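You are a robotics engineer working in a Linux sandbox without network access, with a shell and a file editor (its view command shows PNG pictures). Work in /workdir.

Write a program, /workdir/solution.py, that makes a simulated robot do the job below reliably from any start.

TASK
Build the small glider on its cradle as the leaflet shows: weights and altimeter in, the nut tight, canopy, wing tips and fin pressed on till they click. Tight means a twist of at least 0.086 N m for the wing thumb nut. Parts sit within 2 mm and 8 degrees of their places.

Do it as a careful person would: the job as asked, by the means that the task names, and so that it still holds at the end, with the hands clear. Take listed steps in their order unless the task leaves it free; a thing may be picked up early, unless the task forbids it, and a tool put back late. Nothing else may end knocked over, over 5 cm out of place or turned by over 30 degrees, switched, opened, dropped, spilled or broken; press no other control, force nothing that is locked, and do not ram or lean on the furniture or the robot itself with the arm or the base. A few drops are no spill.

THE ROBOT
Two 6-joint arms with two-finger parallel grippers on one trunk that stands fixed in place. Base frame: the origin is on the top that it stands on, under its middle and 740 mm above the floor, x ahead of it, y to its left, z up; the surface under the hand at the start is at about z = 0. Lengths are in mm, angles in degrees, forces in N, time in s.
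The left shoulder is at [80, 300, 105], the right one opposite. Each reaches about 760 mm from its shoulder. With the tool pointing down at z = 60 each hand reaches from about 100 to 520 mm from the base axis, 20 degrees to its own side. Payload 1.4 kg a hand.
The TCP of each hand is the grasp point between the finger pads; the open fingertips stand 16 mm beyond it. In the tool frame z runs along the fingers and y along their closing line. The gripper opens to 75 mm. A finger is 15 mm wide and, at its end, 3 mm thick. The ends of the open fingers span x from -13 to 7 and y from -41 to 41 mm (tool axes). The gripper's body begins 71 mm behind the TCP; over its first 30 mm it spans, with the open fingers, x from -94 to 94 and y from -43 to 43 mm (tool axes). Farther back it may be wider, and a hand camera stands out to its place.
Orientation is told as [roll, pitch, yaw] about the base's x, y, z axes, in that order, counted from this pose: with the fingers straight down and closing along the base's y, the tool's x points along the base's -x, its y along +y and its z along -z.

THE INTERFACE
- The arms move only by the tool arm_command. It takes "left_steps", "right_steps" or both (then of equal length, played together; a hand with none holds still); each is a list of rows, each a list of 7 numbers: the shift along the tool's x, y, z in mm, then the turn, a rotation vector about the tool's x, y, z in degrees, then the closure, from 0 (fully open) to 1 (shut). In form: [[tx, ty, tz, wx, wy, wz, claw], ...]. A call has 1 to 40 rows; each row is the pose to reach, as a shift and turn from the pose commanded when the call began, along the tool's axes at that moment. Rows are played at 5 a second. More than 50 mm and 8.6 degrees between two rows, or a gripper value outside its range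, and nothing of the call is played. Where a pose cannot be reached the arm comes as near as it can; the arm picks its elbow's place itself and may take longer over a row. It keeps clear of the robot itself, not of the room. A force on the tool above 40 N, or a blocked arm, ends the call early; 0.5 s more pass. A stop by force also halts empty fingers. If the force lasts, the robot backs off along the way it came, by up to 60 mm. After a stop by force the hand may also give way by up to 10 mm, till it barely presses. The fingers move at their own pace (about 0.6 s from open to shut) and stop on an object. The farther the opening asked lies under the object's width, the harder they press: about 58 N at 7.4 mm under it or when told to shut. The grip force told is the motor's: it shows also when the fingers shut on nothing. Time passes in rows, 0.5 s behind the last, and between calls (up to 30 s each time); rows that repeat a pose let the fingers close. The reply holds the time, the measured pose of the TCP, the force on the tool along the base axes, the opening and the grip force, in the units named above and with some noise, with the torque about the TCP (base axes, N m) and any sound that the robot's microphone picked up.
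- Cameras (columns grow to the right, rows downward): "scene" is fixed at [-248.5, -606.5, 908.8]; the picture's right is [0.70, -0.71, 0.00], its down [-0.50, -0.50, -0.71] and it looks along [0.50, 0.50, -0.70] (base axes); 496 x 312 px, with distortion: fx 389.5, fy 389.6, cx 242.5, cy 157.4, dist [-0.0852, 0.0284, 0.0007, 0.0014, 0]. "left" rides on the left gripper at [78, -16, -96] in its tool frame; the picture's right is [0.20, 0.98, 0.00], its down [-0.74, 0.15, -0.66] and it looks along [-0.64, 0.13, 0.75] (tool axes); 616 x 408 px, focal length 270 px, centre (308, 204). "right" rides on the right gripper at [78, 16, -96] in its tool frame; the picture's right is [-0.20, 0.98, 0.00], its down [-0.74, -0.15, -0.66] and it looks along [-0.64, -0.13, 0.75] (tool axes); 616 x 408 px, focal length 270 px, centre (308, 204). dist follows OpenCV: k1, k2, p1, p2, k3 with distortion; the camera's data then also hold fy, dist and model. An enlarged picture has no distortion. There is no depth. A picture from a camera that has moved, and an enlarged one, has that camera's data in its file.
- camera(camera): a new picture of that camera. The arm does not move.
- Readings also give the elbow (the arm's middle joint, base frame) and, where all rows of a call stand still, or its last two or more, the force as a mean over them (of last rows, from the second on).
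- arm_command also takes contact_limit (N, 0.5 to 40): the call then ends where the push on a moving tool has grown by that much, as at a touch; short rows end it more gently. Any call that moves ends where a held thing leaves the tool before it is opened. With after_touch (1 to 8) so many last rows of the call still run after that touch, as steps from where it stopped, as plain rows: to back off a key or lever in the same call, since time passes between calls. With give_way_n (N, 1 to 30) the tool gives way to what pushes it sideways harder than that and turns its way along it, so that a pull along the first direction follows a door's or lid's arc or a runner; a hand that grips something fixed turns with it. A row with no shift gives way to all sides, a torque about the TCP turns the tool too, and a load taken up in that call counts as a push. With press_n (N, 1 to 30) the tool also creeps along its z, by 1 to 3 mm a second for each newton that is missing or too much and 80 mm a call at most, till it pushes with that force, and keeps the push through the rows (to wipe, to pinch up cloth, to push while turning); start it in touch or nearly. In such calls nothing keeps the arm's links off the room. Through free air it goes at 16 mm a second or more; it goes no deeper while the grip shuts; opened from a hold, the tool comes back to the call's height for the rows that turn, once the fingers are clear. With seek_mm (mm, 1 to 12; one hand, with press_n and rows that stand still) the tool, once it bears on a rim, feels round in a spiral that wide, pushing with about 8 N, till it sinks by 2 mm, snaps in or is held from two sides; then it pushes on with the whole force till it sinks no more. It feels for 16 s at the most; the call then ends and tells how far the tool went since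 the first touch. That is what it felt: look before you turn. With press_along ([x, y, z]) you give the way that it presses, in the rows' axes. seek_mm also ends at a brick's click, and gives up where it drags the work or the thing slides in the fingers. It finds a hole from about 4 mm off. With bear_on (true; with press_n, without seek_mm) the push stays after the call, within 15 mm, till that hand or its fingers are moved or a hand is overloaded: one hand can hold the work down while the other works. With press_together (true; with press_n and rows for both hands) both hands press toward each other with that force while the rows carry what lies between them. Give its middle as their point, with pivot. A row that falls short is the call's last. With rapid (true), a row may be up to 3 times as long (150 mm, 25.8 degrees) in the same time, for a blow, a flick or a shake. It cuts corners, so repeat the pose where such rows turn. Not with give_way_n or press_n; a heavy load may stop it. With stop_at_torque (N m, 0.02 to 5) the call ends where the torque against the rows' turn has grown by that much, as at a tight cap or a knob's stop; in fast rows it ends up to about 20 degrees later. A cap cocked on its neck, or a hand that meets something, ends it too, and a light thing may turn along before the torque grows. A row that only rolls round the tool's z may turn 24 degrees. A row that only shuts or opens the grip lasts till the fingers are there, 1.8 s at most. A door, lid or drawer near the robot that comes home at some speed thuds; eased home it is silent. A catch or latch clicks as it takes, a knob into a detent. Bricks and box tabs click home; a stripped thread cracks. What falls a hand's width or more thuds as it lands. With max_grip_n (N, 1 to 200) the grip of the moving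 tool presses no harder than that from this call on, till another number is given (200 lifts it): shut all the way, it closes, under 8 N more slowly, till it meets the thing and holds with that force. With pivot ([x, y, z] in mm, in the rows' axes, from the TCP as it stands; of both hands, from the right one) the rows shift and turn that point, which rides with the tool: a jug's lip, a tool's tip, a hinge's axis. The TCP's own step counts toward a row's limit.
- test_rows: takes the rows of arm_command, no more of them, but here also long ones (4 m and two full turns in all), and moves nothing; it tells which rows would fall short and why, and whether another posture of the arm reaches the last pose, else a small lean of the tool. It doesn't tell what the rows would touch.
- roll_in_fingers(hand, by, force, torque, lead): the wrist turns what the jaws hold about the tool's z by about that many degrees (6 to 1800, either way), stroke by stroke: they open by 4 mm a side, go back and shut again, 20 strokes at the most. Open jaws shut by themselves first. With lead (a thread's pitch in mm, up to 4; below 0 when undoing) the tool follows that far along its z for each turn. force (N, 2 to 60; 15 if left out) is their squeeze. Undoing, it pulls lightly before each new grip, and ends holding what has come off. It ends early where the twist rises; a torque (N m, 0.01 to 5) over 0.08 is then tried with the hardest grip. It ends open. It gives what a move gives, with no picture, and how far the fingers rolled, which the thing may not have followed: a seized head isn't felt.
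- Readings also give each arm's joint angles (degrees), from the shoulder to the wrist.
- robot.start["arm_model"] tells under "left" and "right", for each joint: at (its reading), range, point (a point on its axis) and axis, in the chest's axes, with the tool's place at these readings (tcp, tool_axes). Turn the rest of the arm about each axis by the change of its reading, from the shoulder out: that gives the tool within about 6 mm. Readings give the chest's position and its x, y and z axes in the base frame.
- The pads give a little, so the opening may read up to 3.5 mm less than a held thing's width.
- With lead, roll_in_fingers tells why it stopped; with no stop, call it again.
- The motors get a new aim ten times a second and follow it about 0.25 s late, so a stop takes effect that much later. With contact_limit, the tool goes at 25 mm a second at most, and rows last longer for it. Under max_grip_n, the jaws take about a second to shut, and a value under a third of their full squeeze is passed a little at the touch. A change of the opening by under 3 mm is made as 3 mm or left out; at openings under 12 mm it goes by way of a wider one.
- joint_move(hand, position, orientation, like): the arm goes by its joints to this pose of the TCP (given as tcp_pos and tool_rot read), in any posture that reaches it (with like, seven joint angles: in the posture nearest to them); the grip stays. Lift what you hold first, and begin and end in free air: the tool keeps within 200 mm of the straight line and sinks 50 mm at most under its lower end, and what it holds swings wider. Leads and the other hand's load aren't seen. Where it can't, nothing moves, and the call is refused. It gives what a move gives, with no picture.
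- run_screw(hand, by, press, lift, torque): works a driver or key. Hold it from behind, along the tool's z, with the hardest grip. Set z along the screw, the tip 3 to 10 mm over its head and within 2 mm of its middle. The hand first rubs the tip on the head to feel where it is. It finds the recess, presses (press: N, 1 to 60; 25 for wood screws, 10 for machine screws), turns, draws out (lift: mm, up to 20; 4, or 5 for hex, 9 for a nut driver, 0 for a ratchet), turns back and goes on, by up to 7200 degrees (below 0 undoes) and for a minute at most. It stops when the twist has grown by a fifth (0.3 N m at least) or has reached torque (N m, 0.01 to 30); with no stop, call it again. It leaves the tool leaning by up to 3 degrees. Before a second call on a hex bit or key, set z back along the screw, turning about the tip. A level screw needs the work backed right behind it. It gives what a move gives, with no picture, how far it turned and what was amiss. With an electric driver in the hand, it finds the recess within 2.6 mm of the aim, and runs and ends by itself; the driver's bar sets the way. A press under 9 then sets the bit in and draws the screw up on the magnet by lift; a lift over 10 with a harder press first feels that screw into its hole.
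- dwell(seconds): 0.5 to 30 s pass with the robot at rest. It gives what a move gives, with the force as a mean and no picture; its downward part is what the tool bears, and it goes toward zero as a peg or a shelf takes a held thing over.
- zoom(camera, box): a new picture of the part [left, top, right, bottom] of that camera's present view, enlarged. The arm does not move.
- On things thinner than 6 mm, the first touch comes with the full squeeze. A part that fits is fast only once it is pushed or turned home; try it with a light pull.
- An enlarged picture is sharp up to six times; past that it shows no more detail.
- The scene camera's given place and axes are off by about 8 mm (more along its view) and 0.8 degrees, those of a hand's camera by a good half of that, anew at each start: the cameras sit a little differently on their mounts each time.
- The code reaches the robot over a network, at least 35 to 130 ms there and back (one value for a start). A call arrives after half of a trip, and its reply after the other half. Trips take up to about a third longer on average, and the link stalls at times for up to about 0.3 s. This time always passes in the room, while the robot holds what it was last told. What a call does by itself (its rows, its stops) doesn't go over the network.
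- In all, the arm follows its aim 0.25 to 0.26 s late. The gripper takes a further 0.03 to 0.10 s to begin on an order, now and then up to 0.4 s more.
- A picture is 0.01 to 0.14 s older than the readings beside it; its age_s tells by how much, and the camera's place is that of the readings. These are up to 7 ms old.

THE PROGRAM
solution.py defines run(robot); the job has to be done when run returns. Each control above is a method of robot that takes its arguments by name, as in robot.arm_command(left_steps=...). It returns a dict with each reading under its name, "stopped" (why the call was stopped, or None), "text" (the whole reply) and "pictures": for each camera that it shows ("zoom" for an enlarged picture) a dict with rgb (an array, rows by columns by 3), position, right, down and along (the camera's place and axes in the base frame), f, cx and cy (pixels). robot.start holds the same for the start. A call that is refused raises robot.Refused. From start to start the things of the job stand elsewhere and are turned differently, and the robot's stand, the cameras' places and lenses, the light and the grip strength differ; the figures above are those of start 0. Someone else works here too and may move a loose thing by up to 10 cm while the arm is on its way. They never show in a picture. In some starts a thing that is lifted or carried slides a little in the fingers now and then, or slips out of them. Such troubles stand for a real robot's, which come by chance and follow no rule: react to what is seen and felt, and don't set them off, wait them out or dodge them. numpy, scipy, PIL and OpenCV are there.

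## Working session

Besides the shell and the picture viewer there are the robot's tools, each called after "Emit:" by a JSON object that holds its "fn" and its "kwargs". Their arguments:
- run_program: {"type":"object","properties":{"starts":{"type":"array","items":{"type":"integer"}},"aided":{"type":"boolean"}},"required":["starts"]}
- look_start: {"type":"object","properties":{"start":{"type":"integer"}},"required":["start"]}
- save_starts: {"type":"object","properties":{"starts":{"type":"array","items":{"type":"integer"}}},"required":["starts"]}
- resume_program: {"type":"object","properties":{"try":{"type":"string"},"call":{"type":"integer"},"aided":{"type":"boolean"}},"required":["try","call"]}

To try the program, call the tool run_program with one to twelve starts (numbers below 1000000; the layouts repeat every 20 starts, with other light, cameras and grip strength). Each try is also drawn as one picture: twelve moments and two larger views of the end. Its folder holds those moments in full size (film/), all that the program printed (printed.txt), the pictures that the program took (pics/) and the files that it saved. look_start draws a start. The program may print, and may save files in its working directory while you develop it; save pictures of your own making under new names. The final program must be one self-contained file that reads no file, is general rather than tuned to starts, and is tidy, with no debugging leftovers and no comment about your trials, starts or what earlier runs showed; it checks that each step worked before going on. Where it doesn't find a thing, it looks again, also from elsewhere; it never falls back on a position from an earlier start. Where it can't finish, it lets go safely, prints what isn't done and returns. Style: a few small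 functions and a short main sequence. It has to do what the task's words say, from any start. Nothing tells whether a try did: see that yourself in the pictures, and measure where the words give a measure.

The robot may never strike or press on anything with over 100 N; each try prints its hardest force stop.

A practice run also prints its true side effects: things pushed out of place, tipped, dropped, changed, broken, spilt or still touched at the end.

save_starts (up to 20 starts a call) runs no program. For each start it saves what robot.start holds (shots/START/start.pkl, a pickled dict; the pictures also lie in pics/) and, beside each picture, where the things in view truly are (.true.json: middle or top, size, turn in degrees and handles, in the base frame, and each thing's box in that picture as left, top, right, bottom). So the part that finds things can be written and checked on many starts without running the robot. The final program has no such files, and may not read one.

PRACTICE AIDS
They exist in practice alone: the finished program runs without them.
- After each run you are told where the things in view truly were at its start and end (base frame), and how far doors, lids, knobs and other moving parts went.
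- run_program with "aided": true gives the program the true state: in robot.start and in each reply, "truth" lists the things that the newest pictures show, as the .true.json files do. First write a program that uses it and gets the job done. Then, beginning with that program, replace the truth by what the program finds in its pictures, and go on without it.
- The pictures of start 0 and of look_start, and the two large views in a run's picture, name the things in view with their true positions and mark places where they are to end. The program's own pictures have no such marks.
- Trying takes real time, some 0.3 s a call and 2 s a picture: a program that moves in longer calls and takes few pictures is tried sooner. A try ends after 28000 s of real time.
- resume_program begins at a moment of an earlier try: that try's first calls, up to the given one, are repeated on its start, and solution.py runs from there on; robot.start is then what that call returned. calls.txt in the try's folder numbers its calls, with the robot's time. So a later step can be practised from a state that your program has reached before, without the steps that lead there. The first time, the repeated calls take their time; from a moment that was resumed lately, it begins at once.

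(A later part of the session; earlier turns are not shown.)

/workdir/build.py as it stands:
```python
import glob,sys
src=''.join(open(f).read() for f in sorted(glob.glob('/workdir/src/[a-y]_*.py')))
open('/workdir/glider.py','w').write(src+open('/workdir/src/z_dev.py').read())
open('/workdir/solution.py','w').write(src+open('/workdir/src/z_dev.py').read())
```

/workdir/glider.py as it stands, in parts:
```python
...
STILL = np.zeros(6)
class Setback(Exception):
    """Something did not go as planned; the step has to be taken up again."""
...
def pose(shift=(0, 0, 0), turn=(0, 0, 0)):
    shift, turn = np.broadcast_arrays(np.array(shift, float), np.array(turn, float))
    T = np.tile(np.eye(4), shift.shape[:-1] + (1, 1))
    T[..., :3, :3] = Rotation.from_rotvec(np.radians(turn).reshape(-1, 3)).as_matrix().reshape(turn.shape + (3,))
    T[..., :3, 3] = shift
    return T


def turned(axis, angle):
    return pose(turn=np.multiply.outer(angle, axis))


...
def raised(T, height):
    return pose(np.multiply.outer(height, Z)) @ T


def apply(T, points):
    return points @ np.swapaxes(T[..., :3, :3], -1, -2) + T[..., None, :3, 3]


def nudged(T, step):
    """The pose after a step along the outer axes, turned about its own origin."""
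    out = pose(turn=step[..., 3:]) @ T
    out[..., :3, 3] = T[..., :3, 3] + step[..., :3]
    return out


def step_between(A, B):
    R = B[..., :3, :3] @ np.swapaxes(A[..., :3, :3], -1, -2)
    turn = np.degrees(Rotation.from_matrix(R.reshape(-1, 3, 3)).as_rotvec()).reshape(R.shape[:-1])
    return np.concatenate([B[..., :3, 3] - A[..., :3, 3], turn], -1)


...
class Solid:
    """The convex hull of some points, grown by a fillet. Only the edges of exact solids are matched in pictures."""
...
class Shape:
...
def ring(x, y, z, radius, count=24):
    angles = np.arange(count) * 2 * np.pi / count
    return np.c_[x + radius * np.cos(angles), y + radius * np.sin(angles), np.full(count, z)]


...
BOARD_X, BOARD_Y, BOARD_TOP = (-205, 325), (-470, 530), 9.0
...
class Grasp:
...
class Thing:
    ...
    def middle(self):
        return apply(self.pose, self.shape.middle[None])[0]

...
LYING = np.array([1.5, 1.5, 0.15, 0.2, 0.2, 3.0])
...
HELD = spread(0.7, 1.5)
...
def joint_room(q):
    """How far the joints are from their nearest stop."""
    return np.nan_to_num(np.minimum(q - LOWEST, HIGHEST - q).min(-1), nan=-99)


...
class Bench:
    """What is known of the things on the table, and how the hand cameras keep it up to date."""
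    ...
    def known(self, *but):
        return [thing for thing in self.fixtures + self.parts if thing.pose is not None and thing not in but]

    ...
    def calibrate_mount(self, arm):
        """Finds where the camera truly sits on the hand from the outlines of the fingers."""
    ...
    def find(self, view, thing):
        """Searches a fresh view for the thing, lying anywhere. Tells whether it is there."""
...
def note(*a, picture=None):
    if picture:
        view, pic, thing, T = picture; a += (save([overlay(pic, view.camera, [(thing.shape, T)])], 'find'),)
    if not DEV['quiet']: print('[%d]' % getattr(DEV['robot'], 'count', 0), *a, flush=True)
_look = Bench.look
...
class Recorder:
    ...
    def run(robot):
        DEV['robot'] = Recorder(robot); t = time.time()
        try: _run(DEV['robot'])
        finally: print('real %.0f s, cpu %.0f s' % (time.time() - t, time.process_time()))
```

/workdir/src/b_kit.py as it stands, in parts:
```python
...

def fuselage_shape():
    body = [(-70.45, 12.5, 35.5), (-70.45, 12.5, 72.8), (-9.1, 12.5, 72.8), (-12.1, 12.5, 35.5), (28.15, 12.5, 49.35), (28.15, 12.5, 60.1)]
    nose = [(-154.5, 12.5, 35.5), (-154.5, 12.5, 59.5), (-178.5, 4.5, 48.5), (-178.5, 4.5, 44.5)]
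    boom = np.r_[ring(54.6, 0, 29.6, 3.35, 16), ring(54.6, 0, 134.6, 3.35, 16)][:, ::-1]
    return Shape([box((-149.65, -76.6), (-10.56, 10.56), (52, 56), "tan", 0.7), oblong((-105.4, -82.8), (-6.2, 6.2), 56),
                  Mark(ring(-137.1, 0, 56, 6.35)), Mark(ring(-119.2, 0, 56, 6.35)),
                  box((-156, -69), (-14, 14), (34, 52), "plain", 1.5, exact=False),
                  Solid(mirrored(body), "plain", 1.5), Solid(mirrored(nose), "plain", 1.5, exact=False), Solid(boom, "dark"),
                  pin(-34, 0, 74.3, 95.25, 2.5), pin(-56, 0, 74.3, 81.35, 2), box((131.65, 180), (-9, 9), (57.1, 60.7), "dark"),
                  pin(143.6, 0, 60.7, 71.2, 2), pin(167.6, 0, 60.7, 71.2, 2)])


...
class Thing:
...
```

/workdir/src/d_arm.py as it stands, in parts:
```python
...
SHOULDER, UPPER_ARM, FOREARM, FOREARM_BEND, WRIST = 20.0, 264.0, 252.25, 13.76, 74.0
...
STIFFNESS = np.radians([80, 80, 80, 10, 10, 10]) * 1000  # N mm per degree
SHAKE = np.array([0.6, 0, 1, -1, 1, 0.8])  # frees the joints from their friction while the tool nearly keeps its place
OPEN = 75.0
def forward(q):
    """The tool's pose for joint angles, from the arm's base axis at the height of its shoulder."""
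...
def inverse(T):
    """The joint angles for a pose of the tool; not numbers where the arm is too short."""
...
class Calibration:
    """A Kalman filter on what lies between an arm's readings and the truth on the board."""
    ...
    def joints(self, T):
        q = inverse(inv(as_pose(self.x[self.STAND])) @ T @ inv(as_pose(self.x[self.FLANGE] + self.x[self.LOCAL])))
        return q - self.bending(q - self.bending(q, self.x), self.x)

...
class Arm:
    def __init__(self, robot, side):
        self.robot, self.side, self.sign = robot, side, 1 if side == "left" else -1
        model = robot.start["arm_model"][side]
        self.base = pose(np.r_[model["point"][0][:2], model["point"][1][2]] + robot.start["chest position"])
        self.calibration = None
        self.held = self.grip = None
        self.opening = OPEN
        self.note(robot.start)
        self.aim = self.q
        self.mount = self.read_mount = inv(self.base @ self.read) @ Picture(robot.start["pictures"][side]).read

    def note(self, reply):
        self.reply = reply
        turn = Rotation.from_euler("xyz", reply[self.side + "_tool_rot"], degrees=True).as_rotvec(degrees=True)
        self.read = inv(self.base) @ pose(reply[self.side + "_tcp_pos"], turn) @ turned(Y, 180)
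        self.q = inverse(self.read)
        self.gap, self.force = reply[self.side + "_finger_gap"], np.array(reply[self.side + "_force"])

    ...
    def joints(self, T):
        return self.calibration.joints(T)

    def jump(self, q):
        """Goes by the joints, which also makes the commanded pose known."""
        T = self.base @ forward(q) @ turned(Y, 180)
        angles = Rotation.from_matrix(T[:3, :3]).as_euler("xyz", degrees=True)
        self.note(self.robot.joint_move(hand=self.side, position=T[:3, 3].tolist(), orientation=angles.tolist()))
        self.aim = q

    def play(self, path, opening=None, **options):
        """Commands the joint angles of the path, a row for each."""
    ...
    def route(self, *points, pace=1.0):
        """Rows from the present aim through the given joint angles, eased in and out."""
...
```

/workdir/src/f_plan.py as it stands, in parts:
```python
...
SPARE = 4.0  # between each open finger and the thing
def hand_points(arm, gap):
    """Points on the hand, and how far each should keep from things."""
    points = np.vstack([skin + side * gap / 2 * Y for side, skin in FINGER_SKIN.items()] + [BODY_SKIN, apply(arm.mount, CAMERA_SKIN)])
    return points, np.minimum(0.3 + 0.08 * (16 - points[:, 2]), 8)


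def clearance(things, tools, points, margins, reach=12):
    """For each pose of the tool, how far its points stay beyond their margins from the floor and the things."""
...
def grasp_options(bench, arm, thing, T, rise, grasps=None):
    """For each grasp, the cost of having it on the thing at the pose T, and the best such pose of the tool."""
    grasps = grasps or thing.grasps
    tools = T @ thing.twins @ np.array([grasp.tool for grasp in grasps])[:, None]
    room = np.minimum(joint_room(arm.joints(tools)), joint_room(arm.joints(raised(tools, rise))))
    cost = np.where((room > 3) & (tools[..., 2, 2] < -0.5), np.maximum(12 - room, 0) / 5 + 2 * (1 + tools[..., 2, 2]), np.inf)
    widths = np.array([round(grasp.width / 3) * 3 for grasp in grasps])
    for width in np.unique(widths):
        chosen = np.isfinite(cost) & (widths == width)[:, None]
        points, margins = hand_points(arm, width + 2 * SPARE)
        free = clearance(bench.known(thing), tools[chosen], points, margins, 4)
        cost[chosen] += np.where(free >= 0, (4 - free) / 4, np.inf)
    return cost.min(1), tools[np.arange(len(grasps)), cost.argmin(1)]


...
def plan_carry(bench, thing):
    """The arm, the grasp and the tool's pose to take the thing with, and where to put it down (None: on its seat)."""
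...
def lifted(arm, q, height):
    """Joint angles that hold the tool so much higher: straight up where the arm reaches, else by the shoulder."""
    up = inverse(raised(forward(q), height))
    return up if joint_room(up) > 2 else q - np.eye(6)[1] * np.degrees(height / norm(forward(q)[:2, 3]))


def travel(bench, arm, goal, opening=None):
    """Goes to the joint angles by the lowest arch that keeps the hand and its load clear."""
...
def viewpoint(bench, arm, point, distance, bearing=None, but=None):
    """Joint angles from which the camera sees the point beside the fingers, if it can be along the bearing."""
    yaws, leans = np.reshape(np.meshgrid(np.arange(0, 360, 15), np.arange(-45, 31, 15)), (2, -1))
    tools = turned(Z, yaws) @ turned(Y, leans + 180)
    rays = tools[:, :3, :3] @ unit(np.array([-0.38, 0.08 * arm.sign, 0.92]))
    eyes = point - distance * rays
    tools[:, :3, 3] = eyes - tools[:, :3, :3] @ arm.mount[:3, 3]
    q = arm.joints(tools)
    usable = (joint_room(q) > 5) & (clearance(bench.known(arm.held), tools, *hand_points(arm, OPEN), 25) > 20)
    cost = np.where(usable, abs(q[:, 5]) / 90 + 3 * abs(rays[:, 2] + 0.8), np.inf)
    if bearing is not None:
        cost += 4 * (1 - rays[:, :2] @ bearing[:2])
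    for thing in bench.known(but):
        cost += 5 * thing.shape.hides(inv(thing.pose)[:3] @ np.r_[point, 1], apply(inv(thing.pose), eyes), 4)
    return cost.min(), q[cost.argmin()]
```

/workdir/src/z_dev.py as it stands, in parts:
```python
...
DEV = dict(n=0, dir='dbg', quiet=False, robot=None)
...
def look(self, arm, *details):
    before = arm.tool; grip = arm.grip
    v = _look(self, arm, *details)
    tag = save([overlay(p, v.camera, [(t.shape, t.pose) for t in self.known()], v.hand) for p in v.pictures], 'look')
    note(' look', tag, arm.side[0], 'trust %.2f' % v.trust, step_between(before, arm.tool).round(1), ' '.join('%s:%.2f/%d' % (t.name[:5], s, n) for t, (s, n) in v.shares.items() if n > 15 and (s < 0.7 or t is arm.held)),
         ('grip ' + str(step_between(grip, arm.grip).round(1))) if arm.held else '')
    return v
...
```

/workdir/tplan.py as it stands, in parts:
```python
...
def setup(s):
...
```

View /workdir/pics/a.png

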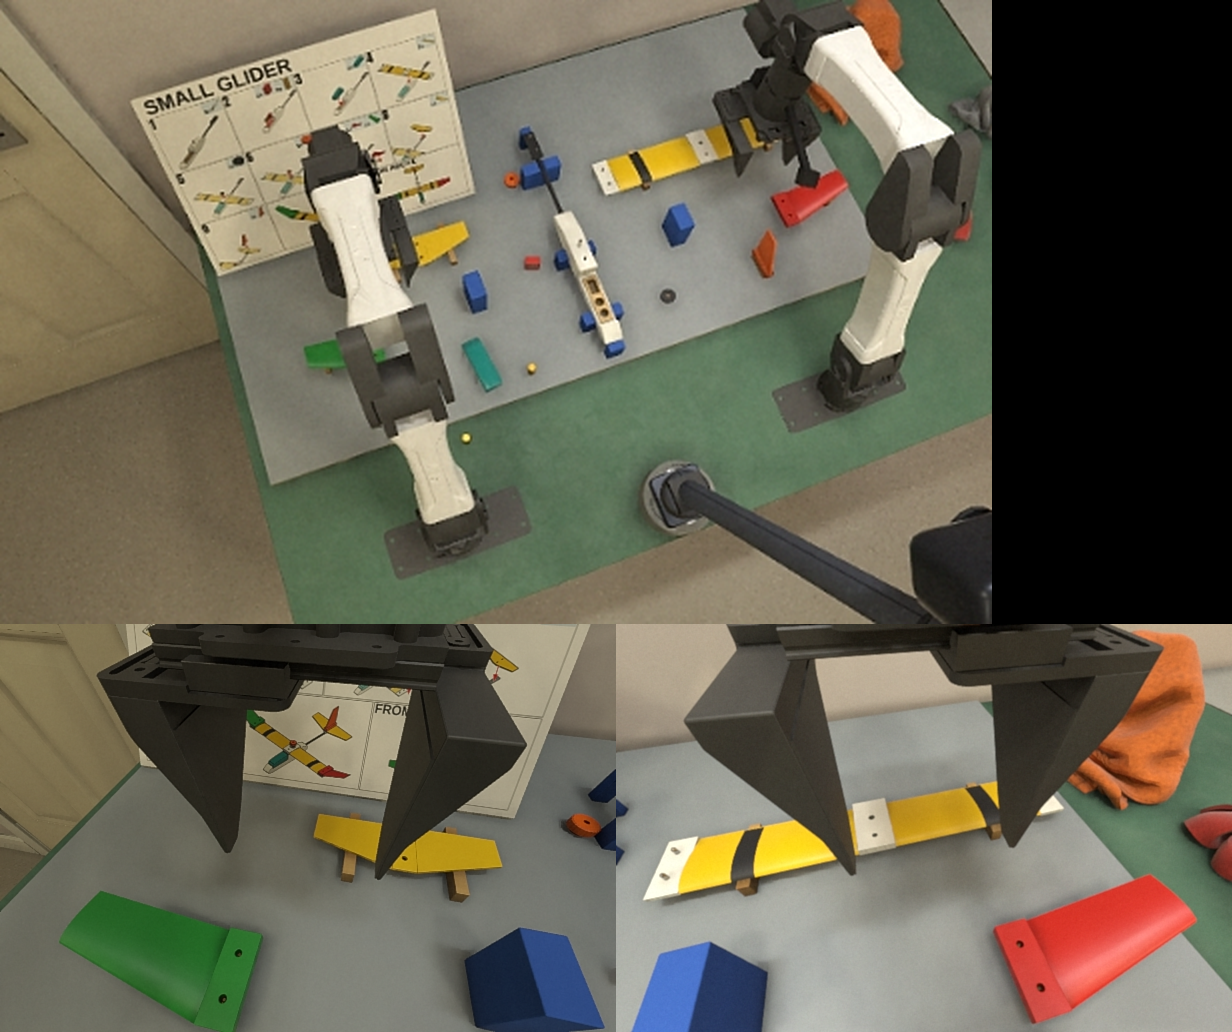

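```bash
cd /workdir; cat > src/g_move.py <<'E'
# ------------------------------------------------------------------------------------------------------ fine motions

def compliance(arm, point):
    """How far the joints yield, in degrees per N, to a force along each axis at a point of the tool; and how the point
    moves with the joints."""
    moves = (apply(arm.calibration.tool(arm.q + 0.01 * np.eye(6)), point[None])[:, 0] - apply(arm.tool, point[None])) / 0.01
    return np.degrees(moves) / STIFFNESS[:, None], moves


def shaken(path, first, last):
    """The path with a dying tremble on it, and a rest at its end."""
    tremble = np.linspace(first, last, len(path)) * (-1) ** np.arange(len(path))
    return [*(path + np.outer(tremble, SHAKE)), path[-1], path[-1]]


def dipped(arm, q, height):
    """The joint angles after the shoulder alone has moved the tool down by so much."""
    return q + np.eye(6)[1] * np.degrees(height / (norm(forward(q)[:2, 3]) - SHOULDER))


def miss(arm, target, point):
    """By what step a frame that rides with the tool would miss its place, if the shoulder alone lowered it there."""
    q = arm.q
    for _ in range(3):
        step = step_between(arm.calibration.tool(q) @ point, target @ point)
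        q = dipped(arm, q, -step[2])
    return step


def hover(arm, target, height, tolerance, point=np.eye(4)):
    """Brings the tool to rest so high over the target that the shoulder alone can take it the rest of the way."""
    goal = dipped(arm, arm.joints(target), -height)
    for attempt in range(6):
        above = arm.tool[2, 3] - target[2, 3] - height
        error = miss(arm, target, point)
        note("   hover", attempt, error.round(2), "above %.1f" % above, "lead", arm.lead.round(2))
        if norm(error[:2]) < tolerance and norm(error[3:]) < 2.5 * tolerance + 0.5 and -3 < above < 4:
            return
        rows = int(np.clip(abs(above) / 2.5, 8, 16))
        share = np.minimum(np.arange(1, rows + 1) / (rows if above > 6 else 2), 1)
        arm.play(shaken(arm.aim + np.outer(share, goal + arm.lead - arm.aim), 1.3, 0.3))
        arm.lead = arm.lead + np.array([0.6, 0.7, 0.6, 0.6, 0.6, 0.6]) * (goal - arm.q)


def dip(arm, target, point=np.eye(4)):
    """Lowers the hovering tool to the target by the shoulder alone, so that friction keeps the other joints in place."""
    above = (arm.tool @ point)[2, 3] - (target @ point)[2, 3]
    end = dipped(arm, arm.aim, above)
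    arm.play([*np.linspace(arm.aim, end, int(abs(above) / 2) + 2)[1:], end, end])


def load(arm, point):
    """The upward force on a point of the tool, judged by how far the joints trail."""
    give, moves = compliance(arm, point)
    return (moves[:, 2] @ (arm.q - arm.aim + arm.lead)) / (moves[:, 2] @ give[:, 2])


def sink(arm, target, force, point=np.eye(4), tremble=0.6):
    """Lowers the tool straight to the target, or till it bears the force. Tells how far it stays above."""
    ahead = 0.0
    for _ in range(12):
        above, push = (arm.tool @ point)[2, 3] - (target @ point)[2, 3], load(arm, point[:3, 3])
        note("   sink above %.1f push %.1f" % (above, push), step_between(arm.tool @ point, target @ point).round(1), arm.force)
        if above < 0.8 or push > force:
            break
        give, moves = compliance(arm, point[:3, 3])
        step = min(above, 6)
        ahead = max(push, 0) + (0.5 if ahead else 0.1)
        end = arm.joints(raised(target, above - step)) + arm.lead - ahead * give[:, 2]
        arm.play(shaken(np.linspace(arm.aim, end, 5)[1:], tremble, tremble / 2))
    return above


def relax(arm):
    """Takes the force off the tool where it stands."""
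    end = dipped(arm, arm.q + arm.lead, -1.5)
    arm.play(shaken(np.linspace(arm.aim, end, 5)[1:], 0.6, 0.3))


def rise(arm, height, opening=None):
    """Lifts the tool straight up from where it stands."""
    start = arm.q + arm.lead
    path = [lifted(arm, start, h) for h in np.linspace(0, 1, 9)[1:] ** 1.5 * (height + 5)]
    arm.play(shaken(np.array(path), 0.6, 0.3), opening)


def grip(arm, opening):
    arm.play([arm.aim] * 5, opening)


E
cat > src/h_skills.py <<'E'
# ------------------------------------------------------------------------------------------------------------ skills

def park(bench, arm):
    q = inverse(pose((230, arm.sign * 90, 130)) @ turned(Z, arm.sign * 20) @ turned(Y, 180))
    if norm(arm.aim - q) > 1:
        travel(bench, arm, q)


def alone(bench, arm):
    """Clears the other arm out of this one's way."""
    for other in bench.arms:
        if other is not arm:
            park(bench, other)


def visit(bench, point, distance, bearing=None, but=None, details=()):
    """Looks at the point with the hand that sees it best."""
    options = [(*viewpoint(bench, arm, point, distance, bearing, but), arm) for arm in bench.arms if not arm.held]
    cost, q, arm = min(options, key=lambda option: option[0] + norm(option[1] - option[2].q) / 200)
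    if np.isinf(cost):
        return None
    alone(bench, arm)
    travel(bench, arm, q, OPEN)
    grip(arm, OPEN)
    return bench.look(arm, *details)


def get_ready(bench):
    """Raises the arms, and finds the cameras' places on the hands and the board's place before the robot."""
    for arm in bench.arms:
        arm.play(arm.route(lifted(arm, arm.q, 90)))
        for bearing in (-25, -40, -10, -55):
            arm.calibration = Calibration(np.r_[arm.base[:3, 3] - [390, -70, 0], 0, 0, 0], [45, 65, 3, 0.7, 0.7, 2])
            arm.jump(inverse(turned(Z, arm.sign * bearing) @ pose((220, 0, 130)) @ turned(Y, 200)))
            if bearing == -25:
                bench.calibrate_mount(arm)
            if bench.look(arm).trust > 0.55:
                break
        else:
            raise Setback("the board is not to be seen")
        park(bench, arm)


def survey(bench, wanted, near=None):
    """Searches the table for loose things, first around a place where they were."""
    points = [(-190, 210), (-60, 90), (-170, -110), (60, -110), (60, -330), (-170, -330), (-280, 40), (90, 60), (-100, 380),
              (-300, 330), (-300, -250), (200, -250), (200, -60)]
    stations = [(np.r_[point, BOARD_TOP], distance, None) for distance in (300, 220) for point in points]
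    if near is not None:
        stations = [(near, 260, None)] + [(near, 220, bearing) for bearing in (Y, -Y, X)] + stations
    for station in stations:
        view = visit(bench, *station) if wanted else None
        if view and view.trust > 0.55:
            wanted = [thing for thing in wanted if not bench.find(view, thing)]
    return not wanted


def detail(thing, T=None):
    """The part of a thing that is worth an enlarged picture."""
    T = thing.pose if T is None else T
    size = min(norm(thing.shape.high - thing.shape.low), 70)
    return apply(T, np.array([[0, 0, thing.shape.middle[2] * 0.7]]))[0], size + 15


def seen(view, thing):
    share, count = view.shares.get(thing, (0, 0))
    return share > 0.55 and count > 15


def widest(bench, arm, thing, tool, width):
    """The opening that leaves the fingers most room between the thing and its neighbours."""
    openings = np.minimum(width + 2 * np.array([2.5, 4, 6, 9]), OPEN)
    points = [hand_points(arm, opening) for opening in openings]
    rooms = [clearance(bench.known(thing), tool[None], p, m - 3 * (p[:, 2] > 8))[0] for p, m in points]
    return openings[np.argmax(np.minimum(rooms, (openings - width) / 2) + openings / 50)]


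def pick(bench, thing):
    """Takes the thing up. Returns the arm, and where the thing has to be put down (None: on its seat)."""
    arm, grasp, tool, relay = plan_carry(bench, thing)
    hold = inv(thing.pose) @ tool
    opening = widest(bench, arm, thing, tool, grasp.width)
    alone(bench, arm)
    travel(bench, arm, lifted(arm, arm.joints(tool), 40), opening)
    for height, tolerance in ((None, None), (16, 1.5)):
        if height:
            hover(arm, thing.pose @ hold, height, tolerance)
        else:
            grip(arm, opening)
        if not seen(bench.look(arm, detail(thing)), thing):
            raise Setback("it is not where it was")
    hover(arm, thing.pose @ hold, 14, 1.0)
    dip(arm, raised(thing.pose @ hold, 5))
    if sink(arm, thing.pose @ hold, 4) > 3:
        rise(arm, 30)
        raise Setback("the fingers met something")
    grip(arm, 0)
    note("gap", arm.gap, grasp.width)
    if not -4.5 < arm.gap - grasp.width < 2.5:
        grip(arm, opening)
        rise(arm, 30)
        raise Setback("the fingers did not close on it")
    arm.held, arm.grip = thing, inv(arm.tool) @ thing.pose
    arm.grip[1, 3] = inv(hold)[1, 3]
    arm.width, thing.slack = grasp.width, HELD * 1.5
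    rise(arm, 30)
    view = bench.look(arm, detail(thing, arm.tool @ arm.grip))
    thing.slack = HELD
    return arm, relay


def let_go(bench, arm, slack):
    thing = arm.held
    thing.pose, thing.slack, arm.held = arm.tool @ arm.grip, slack, None
    grip(arm, min(arm.width + 2 * SPARE, OPEN))
    rise(arm, 30)


def best_twin(bench, arm, thing, T, rise):
    """The tool's pose that has the held thing at the pose T, or at one that looks the same."""
    cost, tools = grasp_options(bench, arm, thing, T, rise, [Grasp(inv(arm.grip), arm.width, 0)])
    if np.isinf(cost[0]):
        raise Setback("it cannot be placed as it is held")
    return tools[0]


def put_down(bench, arm, place):
    thing = arm.held
    hold = inv(place) @ raised(best_twin(bench, arm, thing, raised(place, 2), 25), -2)
    travel(bench, arm, lifted(arm, arm.joints(place @ hold), 30))
    grip(arm, 0)
    bench.look(arm)
    hover(arm, place @ hold, 12, 2.0)
    sink(arm, raised(place @ hold, -1), 3)
    relax(arm)
    let_go(bench, arm, LYING * 1.5)
    thing.pose = nudged(thing.pose, step_between(thing.pose, place @ hold @ arm.grip) * [0, 0, 1, 1, 1, 0])
    thing.sighting = None


def insert(bench, arm):
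    """Lowers the held thing into its hole or onto its pins."""
    thing = arm.held
    tool = best_twin(bench, arm, thing, raised(thing.goal, thing.drop + 1), thing.entry - thing.drop + 12)
    twin = inv(raised(thing.goal, thing.drop + 1)) @ tool @ arm.grip

    def target(height):
        return raised(thing.goal, height) @ twin @ inv(arm.grip)

    def mouth():
        return raised(thing.goal, thing.entry)[:3, 3], detail(thing)[1] + 10

    travel(bench, arm, lifted(arm, arm.joints(target(thing.entry)), 28))
    grip(arm, 0)
    bench.look(arm, mouth())
    for attempt in range(5):
        for tolerance in (1.2, 0.5):
            hover(arm, target(thing.entry), 7, tolerance, arm.grip @ inv(twin))
            bench.look(arm, mouth())
        hover(arm, target(thing.entry), 7, 0.45, arm.grip @ inv(twin))
        dip(arm, target(thing.entry - 3), arm.grip @ inv(twin))
        above = sink(arm, target(thing.drop), 5, arm.grip @ inv(twin))
        bench.look(arm, mouth())
        above = (arm.tool @ arm.grip @ inv(twin))[2, 3] - thing.goal[2, 3]
        note("insert", attempt, "above seat %.1f" % above, step_between(thing.goal, arm.tool @ arm.grip @ inv(twin)).round(2))
        if above < thing.entry - 3:
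            return
        rise(arm, 18)
    raise Setback("it does not go in")


E
python - <<'E'
import re
p='/workdir/src/d_arm.py'; s=open(p).read()
s=s.replace("""        self.held = self.grip = None
""","""        self.held = self.grip = self.width = None
        self.lead = np.zeros(6)  # by how much the aim has to lead the joints, against their load
""")
open(p,'w').write(s)
p='/workdir/src/f_plan.py'; s=open(p).read()
s=s.replace("cost[chosen] += np.where(free >= 0, (4 - free) / 4, np.inf)","cost[chosen] += np.where(free > -2.5, (4 - free) / 4 - 3 * np.minimum(free, 0), np.inf)")
open(p,'w').write(s)
E
cat >> src/z_dev.py <<'E'

def checkpoint(bench, name):
    robots = [bench.robot]; bench.robot = None
    for a in bench.arms: a.robot = None; a.reply = None
    pickle.dump((bench, DEV['robot'].count, DEV['n']), open('cp_%s.pkl' % name, 'wb'))
    bench.robot = robots[0]
    for a in bench.arms: a.robot = robots[0]
    note('CHECKPOINT', name)
def restore(robot, path):
    class U(pickle.Unpickler):
        def find_class(s, m, n): return globals()[n] if n in globals() and not m.startswith(('numpy', 'scipy', 'builtins')) else super().find_class(m, n)
    bench, count, n = U(open(path, 'rb')).load(); bench.robot = robot; robot.count = count; DEV['n'] = n
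    for a in bench.arms: a.robot = robot
    return bench
E
cat > src/i_main.py <<'E'
def run(robot):
    bench = Bench(robot)
    get_ready(bench)
    checkpoint(bench, 'ready')
    survey(bench, [thing for thing in bench.parts if thing.pose is None])
    checkpoint(bench, 'survey')
    for thing in bench.parts: note(thing.name, None if thing.pose is None else (thing.middle.round(1), step_between(pose(), thing.pose)[3:].round()))
    for arm in bench.arms: note(arm.calibration.x.round(1), arm.mount[:3,3].round(1))
E
python build.py; python -c "import glider"
```

```text
(no output)
```

Emit:
{"fn": "run_program", "kwargs": {"starts": [0]}}

```text
start 0: the program crashed; ended at 2 s after 2 calls; force stops 0; side effects: none; picture: runs/012_start0/film.png
truly, at the start (base frame, mm): brass nose weight middle [149.0, -9.0, 13.0], turned 120.0 degrees; brass nose weight middle [352.0, 239.0, 22.0], turned 31.0 degrees; altimeter middle [297.0, 216.0, 22.0], turned 158.0 degrees; yellow wing middle [443.0, -315.0, 29.0], turned -90.0 degrees; black wing washer middle [228.0, -160.0, 22.0], turned -90.0 degrees; tailplane middle [423.0, 170.0, 25.0], turned -90.0 degrees; teal canopy middle [225.0, 24.0, 20.0], turned 65.0 degrees; wing thumb nut middle [347.0, -355.0, 16.0], turned 64.0 degrees; green wing tip middle [298.0, 322.0, 38.0], turned -90.0 degrees; red wing tip middle [298.0, -437.0, 38.0], turned -90.0 degrees; orange fin middle [231.0, -320.0, 53.0], turned -90.0 degrees; small glider leaflet middle [589.0, 265.0, 142.0], turned -90.0 degrees; white fuselage middle [363.0, -50.0, 65.0], turned -90.0 degrees; glider rigging board middle [423.0, -20.0, 37.0], turned -90.0 degrees; orange t-shirt middle [522.0, -640.0, 35.0], its own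 corners (two of the hem, then the upper outer ends) [[441.0, -635.0, 2.0], [517.0, -617.0, 1.0], [538.0, -738.0, 1.0], [461.0, -567.0, 3.0]], the middle of its top edge [614.0, -693.0, 2.0], 17% lying open; red terry cloth middle [277.0, -647.0, 20.0], its own corners [[267.0, -621.0, 3.0], [381.0, -622.0, 3.0], [390.0, -650.0, 3.0], [195.0, -580.0, 3.0]], 26% lying open
truly, at the end (base frame, mm): brass nose weight middle [149.0, -9.0, 13.0], turned 120.0 degrees; brass nose weight middle [352.0, 239.0, 22.0], turned 31.0 degrees; altimeter middle [297.0, 216.0, 22.0], turned 158.0 degrees; yellow wing middle [443.0, -315.0, 29.0], turned -90.0 degrees; black wing washer middle [228.0, -160.0, 22.0], turned -90.0 degrees; tailplane middle [423.0, 170.0, 25.0], turned -90.0 degrees; teal canopy middle [225.0, 24.0, 20.0], turned 65.0 degrees; wing thumb nut middle [347.0, -355.0, 16.0], turned 64.0 degrees; green wing tip middle [298.0, 322.0, 38.0], turned -90.0 degrees; red wing tip middle [298.0, -437.0, 38.0], turned -90.0 degrees; orange fin middle [231.0, -320.0, 53.0], turned -90.0 degrees; small glider leaflet middle [589.0, 265.0, 142.0], turned -90.0 degrees; white fuselage middle [363.0, -50.0, 65.0], turned -90.0 degrees; glider rigging board middle [423.0, -20.0, 37.0], turned -90.0 degrees; orange t-shirt middle [522.0, -640.0, 35.0], its own corners (two of the hem, then the upper outer ends) [[441.0, -635.0, 2.0], [517.0, -617.0, 1.0], [538.0, -738.0, 1.0], [461.0, -567.0, 3.0]], the middle of its top edge [614.0, -693.0, 2.0], 17% lying open; red terry cloth middle [277.0, -647.0, 20.0], its own corners [[267.0, -621.0, 3.0], [381.0, -622.0, 3.0], [390.0, -650.0, 3.0], [195.0, -580.0, 3.0]], 26% lying open
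real 1 s, cpu 1 s
Traceback (most recent call last):
  File "solution.py", line 1332, in run
    try: _run(DEV['robot'])
         ~~~~^^^^^^^^^^^^^^
  File "solution.py", line 1281, in run
    get_ready(bench)
    ~~~~~~~~~^^^^^^^
  File "solution.py", line 1141, in get_ready
    arm.jump(inverse(turned(Z, arm.sign * bearing) @ pose((220, 0, 130)) @ turned(Y, 200)))
    ~~~~~~~~^^^^^^^^^^^^^^^^^^^^^^^^^^^^^^^^^^^^^^^^^^^^^^^^^^^^^^^^^^^^^^^^^^^^^^^^^^^^^^^
  File "solution.py", line 678, in jump
    self.note(self.robot.joint_move(hand=self.side, position=T[:3, 3].tolist(), orientation=angles.tolist()))
              ~~~~~~~~~~~~~~~~~~~~~^^^^^^^^^^^^^^^^^^^^^^^^^^^^^^^^^^^^^^^^^^^^^^^^^^^^^^^^^^^^^^^^^^^^^^^^^
  File "solution.py", line 1322, in call
    r = getattr(s.robot, name)(**kw); s.count += 1
Refused: it found no way there; nothing moved
```

```bash
cd /workdir; cat > t.py <<'E'
from tplan import *
b,F=setup(0); arm=b.arms[0]
for r,z,t in ((220,130,200),(280,130,165),(300,150,160),(260,100,180),(240,110,170),(200,100,170)):
    T=pose((r,0,z))@turned(Y,t); q=inverse(T); C=T@arm.mount
    print(r,z,t,q.round(),joint_room(q).round(),'cam',(C[:3,3]+[0,0,105]).round(),C[:3,2].round(2))
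for pt in [(-190, 210), (-60, 90), (-170, -110), (60, -110), (60, -330), (-170, -330), (-280, 40), (90, 60), (-100, 380),(-300, 330), (-300, -250), (200, -250), (200, -60)]:
    for arm in b.arms:
        t0=time.time(); c,q=viewpoint(b,arm,np.r_[pt,9],300); print(pt,arm.side[0],round(c,1),q.round(),arm.calibration.tool(q)[:3,3].round() if c<99 else '',round(time.time()-t0,2),end=' | ')
    print()
E
python t.py
```

```text
220 130 200 [  0.  20.  63. 118.  90.  -0.] -30.0 cam [180. -16. 353.] [ 0.35  0.13 -0.93]
280 130 165 [ 0.  3. 75. 87. 90. -0.] 1.0 cam [180. -16. 308.] [ 0.82  0.13 -0.56]
300 150 160 [ 0.  5. 69. 87. 90. -0.] 1.0 cam [194. -16. 319.] [ 0.86  0.13 -0.49]
260 100 180 [ 0. 10. 75. 95. 90. -0.] -7.0 cam [182. -16. 302.] [ 0.64  0.13 -0.75]
240 110 170 [ 0. -3. 86. 87. 90. -0.] 1.0 cam [146. -16. 297.] [ 0.76  0.13 -0.63]
200 100 170 [  0. -12.  96.  86.  90.  -0.] 2.0 cam [106. -16. 287.] [ 0.76  0.13 -0.63]
(-190, 210) l inf [-131.   -7.  121.   99.   57. -140.]  0.01 | (-190, 210) r 0.1 [78. 25. 62. 78. 91.  3.] [-219.  133.  174.] 0.01 | 
(-60, 90) l 0.1 [-49.  -3.  95.  72.  89.  -4.] [-123.  142.  173.] 0.01 | (-60, 90) r 0.1 [54. 11. 81. 73. 89. -5.] [-108.   23.  174.] 0.01 | 
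(-170, -110) l 0.0 [-75.  26.  60.  79.  90.   0.] [-198.  -33.  173.] 0.01 | (-170, -110) r inf [126. -11. 124.  97. 125. 136.]  0.01 | 
(60, -110) l 1.8 [-72.  27.  81.  44.  54. -48.] [-89. -78. 111.] 0.01 | (60, -110) r 0.9 [ 37. -13. 112.  55. 108.  33.] [ -62. -102.  147.] 0.01 | 
(60, -330) l 1.3 [-64.  54.  38.  43.  87.  -3.] [ -23. -202.  111.] 0.01 | (60, -330) r 0.8 [-20. -22. 119.  54.  80. -18.] [ -62. -322.  147.] 0.01 | 
(-170, -330) l 1.3 [-82.  30.  79.  26.  85.  -5.] [-217. -185.  111.] 0.01 | (-170, -330) r inf [-146.  -21.  133.  108.   67. -155.]  0.01 | 
(-280, 40) l 0.1 [-86. -12. 104.  74.  91.   4.] [-288.  121.  173.] 0.01 | (-280, 40) r 0.1 [ 86. -17. 107.  75.  89.  -4.] [-288.  -42.  174.] 0.01 | 
(90, 60) l 0.1 [-39.  30.  55.  80.  88.  -8.] [ 16.  94. 173.] 0.01 | (90, 60) r 0.1 [38. 33. 50. 82. 88. -7.] [ 26.   7. 174.] 0.01 | 
(-100, 380) l 0.9 [ 31. -58. 130.  82. 105.  28.] [-221.  372.  147.] 0.01 | (-100, 380) r 1.3 [72. 22. 90. 23. 88. -2.] [-147.  234.  111.] 0.01 | 
(-300, 330) l inf [-173.    5.  111.  108.   85. -175.]  0.01 | (-300, 330) r 0.6 [91. 24. 73. 53. 90.  1.] [-308.  208.  147.] 0.01 | 
(-300, -250) l 0.6 [-91.  29.  66.  56.  90.  -1.] [-308. -129.  147.] 0.01 | (-300, -250) r inf [178.   5. 111. 108.  91. 179.]  0.01 | 
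(200, -250) l inf [nan nan nan nan nan nan]  0.01 | (200, -250) r 0.0 [ 1. 34. 48. 83. 90.  1.] [ 118. -242.  174.] 0.01 | 
(200, -60) l 0.6 [-38.  46.  37.  67.  93.   6.] [109.  20. 147.] 0.01 | (200, -60) r 0.7 [24. 14. 86. 50. 95.  8.] [ 80. -84. 147.] 0.01 | 
```

```bash
cd /workdir; python - <<'E'
p='/workdir/src/d_arm.py'; s=open(p).read()
s=s.replace("""    def jump(self, q):""","""    def room(self, T):
        \"\"\"How far the joints stay from their stops at a pose of the tool; nothing on the other arm's ground.\"\"\"
        across = self.sign * (self.calibration.x[Calibration.STAND][1] - T[..., 1, 3])
        return np.where(across < 470, joint_room(self.joints(T)), -99)

    def jump(self, q):""")
open(p,'w').write(s)
p='/workdir/src/f_plan.py'; s=open(p).read()
s=s.replace("room = np.minimum(joint_room(arm.joints(tools)), joint_room(arm.joints(raised(tools, rise))))","room = np.minimum(arm.room(tools), arm.room(raised(tools, rise)))")
s=s.replace("usable = (joint_room(q) > 5) &","usable = (arm.room(tools) > 5) &")
open(p,'w').write(s)
p='/workdir/src/h_skills.py'; s=open(p).read()
s=s.replace("q = inverse(pose((230, arm.sign * 90, 130)) @ turned(Z, arm.sign * 20) @ turned(Y, 180))","q = np.array([arm.sign * 15, -15, 100, 80, 90, 0.0])")
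s=s.replace("arm.jump(inverse(turned(Z, arm.sign * bearing) @ pose((220, 0, 130)) @ turned(Y, 200)))","arm.jump(np.array([arm.sign * bearing, -8, 88, 82, 90, 0.0]))")
s=s.replace("(-25, -40, -10, -55)","(-35, -50, -20, -5)").replace("bearing == -25","bearing == -35")
s=s.replace("""        park(bench, arm)


def survey""","""        park(bench, arm)
    middle = np.mean([arm.calibration.x[Calibration.STAND][:3] - arm.base[:3, 3] for arm in bench.arms], 0)
    bench.fixtures.append(Thing("camera mast", mast_shape(), pose(middle), STILL))


def survey""")
s=s.replace("arm.play(arm.route(lifted(arm, arm.q, 90)))","arm.play(arm.route(lifted(arm, arm.q, 60)))")
open(p,'w').write(s)
p='/workdir/src/b_kit.py'; s=open(p).read()
s=s.replace("""def fuselage_shape():""","""def mast_shape():
    return Shape([Solid(np.r_[ring(0, 0, 0, radius, 8), ring(0, 0, top, radius, 8)], "dark", exact=False) for radius, top in ((55, 25), (28, 700))])


def fuselage_shape():""")
open(p,'w').write(s)
E
python build.py; python tplan.py 0 2 5 6 14
```

```text
0 [363. -50.] fron:l5 rear:r0 alti:l10 cano:r0 wing:r10 wash:r10 nut:r10 gree:l5 red :r0 tail:r35 fin:r30 3s
2 [ 413. -100.] fron:r45 rear:r0 alti:l15 cano:l0>r0 wing:r10 wash:r10 nut:r15 gree:l10 red :r0 tail:r32 fin:r35 3s
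5 [413.   0.] fron:l0 rear: alti:l10 cano:l0>l5 wing:r20 wash:l15 nut:FAIL gree:l5 red :r5 tail:FAIL fin:r45 2s
6 [363. -50.] fron:l50 rear: alti:l25 cano:l5 wing:r10 wash:r10 nut:r10 gree:l5 red :r0 tail:r35 fin:r30 2s
14 [ 363. -100.] fron:r0 rear:r45 alti:l10 cano:r0 wing:r10 wash:r5 nut:r5 gree:l5 red :r0 tail:r30 fin:r25 3s
```

Emit:
{"fn": "run_program", "kwargs": {"starts": [0]}}

```text
start 0: the program crashed; ended at 22 s after 20 calls; force stops 0; side effects: none; picture: runs/013_start0/film.png
truly, at the start (base frame, mm): brass nose weight middle [149.0, -9.0, 13.0], turned 120.0 degrees; brass nose weight middle [352.0, 239.0, 22.0], turned 31.0 degrees; altimeter middle [297.0, 216.0, 22.0], turned 158.0 degrees; yellow wing middle [443.0, -315.0, 29.0], turned -90.0 degrees; black wing washer middle [228.0, -160.0, 22.0], turned -90.0 degrees; tailplane middle [423.0, 170.0, 25.0], turned -90.0 degrees; teal canopy middle [225.0, 24.0, 20.0], turned 65.0 degrees; wing thumb nut middle [347.0, -355.0, 16.0], turned 64.0 degrees; green wing tip middle [298.0, 322.0, 38.0], turned -90.0 degrees; red wing tip middle [298.0, -437.0, 38.0], turned -90.0 degrees; orange fin middle [231.0, -320.0, 53.0], turned -90.0 degrees; small glider leaflet middle [589.0, 265.0, 142.0], turned -90.0 degrees; white fuselage middle [363.0, -50.0, 65.0], turned -90.0 degrees; glider rigging board middle [423.0, -20.0, 37.0], turned -90.0 degrees; orange t-shirt middle [522.0, -640.0, 35.0], its own corners (two of the hem, then the upper outer ends) [[441.0, -635.0, 2.0], [517.0, -617.0, 1.0], [538.0, -738.0, 1.0], [461.0, -567.0, 3.0]], the middle of its top edge [614.0, -693.0, 2.0], 17% lying open; red terry cloth middle [277.0, -647.0, 20.0], its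 own corners [[267.0, -621.0, 3.0], [381.0, -622.0, 3.0], [390.0, -650.0, 3.0], [195.0, -580.0, 3.0]], 26% lying open
truly, at the end (base frame, mm): brass nose weight middle [149.0, -9.0, 13.0], turned 120.0 degrees; brass nose weight middle [352.0, 239.0, 22.0], turned 31.0 degrees; altimeter middle [297.0, 216.0, 22.0], turned 158.0 degrees; yellow wing middle [443.0, -315.0, 29.0], turned -90.0 degrees; black wing washer middle [228.0, -160.0, 22.0], turned -90.0 degrees; tailplane middle [423.0, 170.0, 25.0], turned -90.0 degrees; teal canopy middle [225.0, 24.0, 20.0], turned 65.0 degrees; wing thumb nut middle [347.0, -355.0, 16.0], turned 64.0 degrees; green wing tip middle [298.0, 322.0, 38.0], turned -90.0 degrees; red wing tip middle [298.0, -437.0, 38.0], turned -90.0 degrees; orange fin middle [231.0, -320.0, 53.0], turned -90.0 degrees; white fuselage middle [363.0, -50.0, 65.0], turned -90.0 degrees; red terry cloth middle [277.0, -647.0, 20.0], its own corners [[267.0, -621.0, 3.0], [381.0, -622.0, 3.0], [390.0, -650.0, 3.0], [195.0, -580.0, 3.0]], 26% lying open; small glider leaflet middle [589.0, 265.0, 142.0], turned -90.0 degrees; glider rigging board middle [423.0, -20.0, 37.0], turned -90.0 degrees; orange t-shirt middle [522.0, -640.0, 35.0], its own corners (two of the hem, then the upper outer ends) [[441.0, -635.0, 2.0], [517.0, -617.0, 1.0], [538.0, -738.0, 1.0], [461.0, -567.0, 3.0]], the middle of its top edge [614.0, -693.0, 2.0], 17% lying open
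[9]  look #1 l trust 0.92 [ 24.9 -21.1   2.2   1.4  -2.3   1.3]  
[9] travel left 1 0.0
[19]  look #2 r trust 0.93 [ 26.  -27.7  -0.4  -3.1   0.   -0.4]  
[19] travel right 1 0.0
real 17 s, cpu 2 s
Traceback (most recent call last):
  File "solution.py", line 1343, in run
    try: _run(DEV['robot'])
         ~~~~^^^^^^^^^^^^^^
  File "solution.py", line 1293, in run
    checkpoint(bench, 'ready')
    ~~~~~~~~~~^^^^^^^^^^^^^^^^
  File "solution.py", line 1349, in checkpoint
    pickle.dump((bench, DEV['robot'].count, DEV['n']), open('cp_%s.pkl' % name, 'wb'))
    ~~~~~~~~~~~^^^^^^^^^^^^^^^^^^^^^^^^^^^^^^^^^^^^^^^^^^^^^^^^^^^^^^^^^^^^^^^^^^^^^^^
_pickle.PicklingError: Can't pickle <class '<run_path>.Bench'>: import of module '<run_path>' failed
```

```bash
cd /workdir; cat > build.py <<'E'
import glob,sys
src=''.join(open(f).read() for f in sorted(glob.glob('/workdir/src/[a-y]_*.py')))
open('/workdir/glider.py','w').write(src+open('/workdir/src/z_dev.py').read())
open('/workdir/solution.py','w').write("import sys, shutil\nshutil.copy('/workdir/glider.py', 'glider_used.py')\nsys.path.insert(0, '/workdir')\nfrom glider import run\n")
E
python - <<'E'
p='/workdir/src/z_dev.py'; s=open(p).read()
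s=s.replace("""    if not DEV['quiet']: print('[%d]' % getattr(DEV['robot'], 'count', 0), *a, flush=True)""","""    if not DEV['quiet']: print('[%d]' % getattr(DEV['robot'], 'count', 0), *a, flush=True, file=DEV.get('log'))""")
s=s.replace("DEV['robot'] = Recorder(robot); t = time.time()","DEV['robot'] = Recorder(robot); t = time.time(); DEV['log'] = open('log.txt', 'w')")
s=s.replace("""    class U(pickle.Unpickler):
        def find_class(s, m, n): return globals()[n] if n in globals() and not m.startswith(('numpy', 'scipy', 'builtins')) else super().find_class(m, n)
    bench, count, n = U(open(path, 'rb')).load();""","""    bench, count, n = pickle.load(open(path, 'rb'));""")
open(p,'w').write(s)
E
python build.py
cat > g.py <<'E'
# g.py RUN n1 n2 ... : stack dbg pictures into pics/a.png
import sys,glob,cv2,numpy as np
d=sorted(glob.glob('/workdir/runs/%s*'%sys.argv[1]))[-1]
ims=[cv2.imread('%s/dbg/%03d.jpg'%(d,int(n))) for n in sys.argv[2:]]
tiles=[im[:,k:k+616] for im in ims for k in range(0,im.shape[1],616)]
while len(tiles)%2: tiles.append(tiles[0]*0)
tiles=[cv2.resize(t,(616,408)) for t in tiles]
cv2.imwrite('/workdir/pics/a.png',np.vstack([np.hstack(tiles[k:k+2]) for k in range(0,len(tiles),2)]))
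E
```

```text
(no output)
```

Emit:
{"fn": "run_program", "kwargs": {"starts": [0]}}

```text
start 0: the program ran to its end; ended at 134 s after 97 calls; force stops 0; side effects: none; picture: runs/014_start0/film.png
truly, at the start (base frame, mm): brass nose weight middle [149.0, -9.0, 13.0], turned 120.0 degrees; brass nose weight middle [352.0, 239.0, 22.0], turned 31.0 degrees; altimeter middle [297.0, 216.0, 22.0], turned 158.0 degrees; yellow wing middle [443.0, -315.0, 29.0], turned -90.0 degrees; black wing washer middle [228.0, -160.0, 22.0], turned -90.0 degrees; tailplane middle [423.0, 170.0, 25.0], turned -90.0 degrees; teal canopy middle [225.0, 24.0, 20.0], turned 65.0 degrees; wing thumb nut middle [347.0, -355.0, 16.0], turned 64.0 degrees; green wing tip middle [298.0, 322.0, 38.0], turned -90.0 degrees; red wing tip middle [298.0, -437.0, 38.0], turned -90.0 degrees; orange fin middle [231.0, -320.0, 53.0], turned -90.0 degrees; small glider leaflet middle [589.0, 265.0, 142.0], turned -90.0 degrees; white fuselage middle [363.0, -50.0, 65.0], turned -90.0 degrees; glider rigging board middle [423.0, -20.0, 37.0], turned -90.0 degrees; orange t-shirt middle [522.0, -640.0, 35.0], its own corners (two of the hem, then the upper outer ends) [[441.0, -635.0, 2.0], [517.0, -617.0, 1.0], [538.0, -738.0, 1.0], [461.0, -567.0, 3.0]], the middle of its top edge [614.0, -693.0, 2.0], 17% lying open; red terry cloth middle [277.0, -647.0, 20.0], its own corners [[267.0, -621.0, 3.0], [381.0, -622.0, 3.0], [390.0, -650.0, 3.0], [195.0, -580.0, 3.0]], 26% lying open
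truly, at the end (base frame, mm): brass nose weight middle [149.0, -9.0, 13.0], turned 120.0 degrees; brass nose weight middle [352.0, 239.0, 22.0], turned 31.0 degrees; altimeter middle [297.0, 216.0, 22.0], turned 158.0 degrees; yellow wing middle [443.0, -315.0, 29.0], turned -90.0 degrees; tailplane middle [423.0, 170.0, 25.0], turned -90.0 degrees; teal canopy middle [225.0, 24.0, 20.0], turned 65.0 degrees; wing thumb nut middle [347.0, -355.0, 16.0], turned 64.0 degrees; green wing tip middle [298.0, 322.0, 38.0], turned -90.0 degrees; red wing tip middle [298.0, -437.0, 38.0], turned -90.0 degrees; orange fin middle [231.0, -320.0, 53.0], turned -90.0 degrees; glider rigging board middle [423.0, -20.0, 37.0], turned -90.0 degrees; white fuselage middle [363.0, -50.0, 65.0], turned -90.0 degrees; small glider leaflet middle [589.0, 265.0, 142.0], turned -90.0 degrees
real 100 s, cpu 8 s
```

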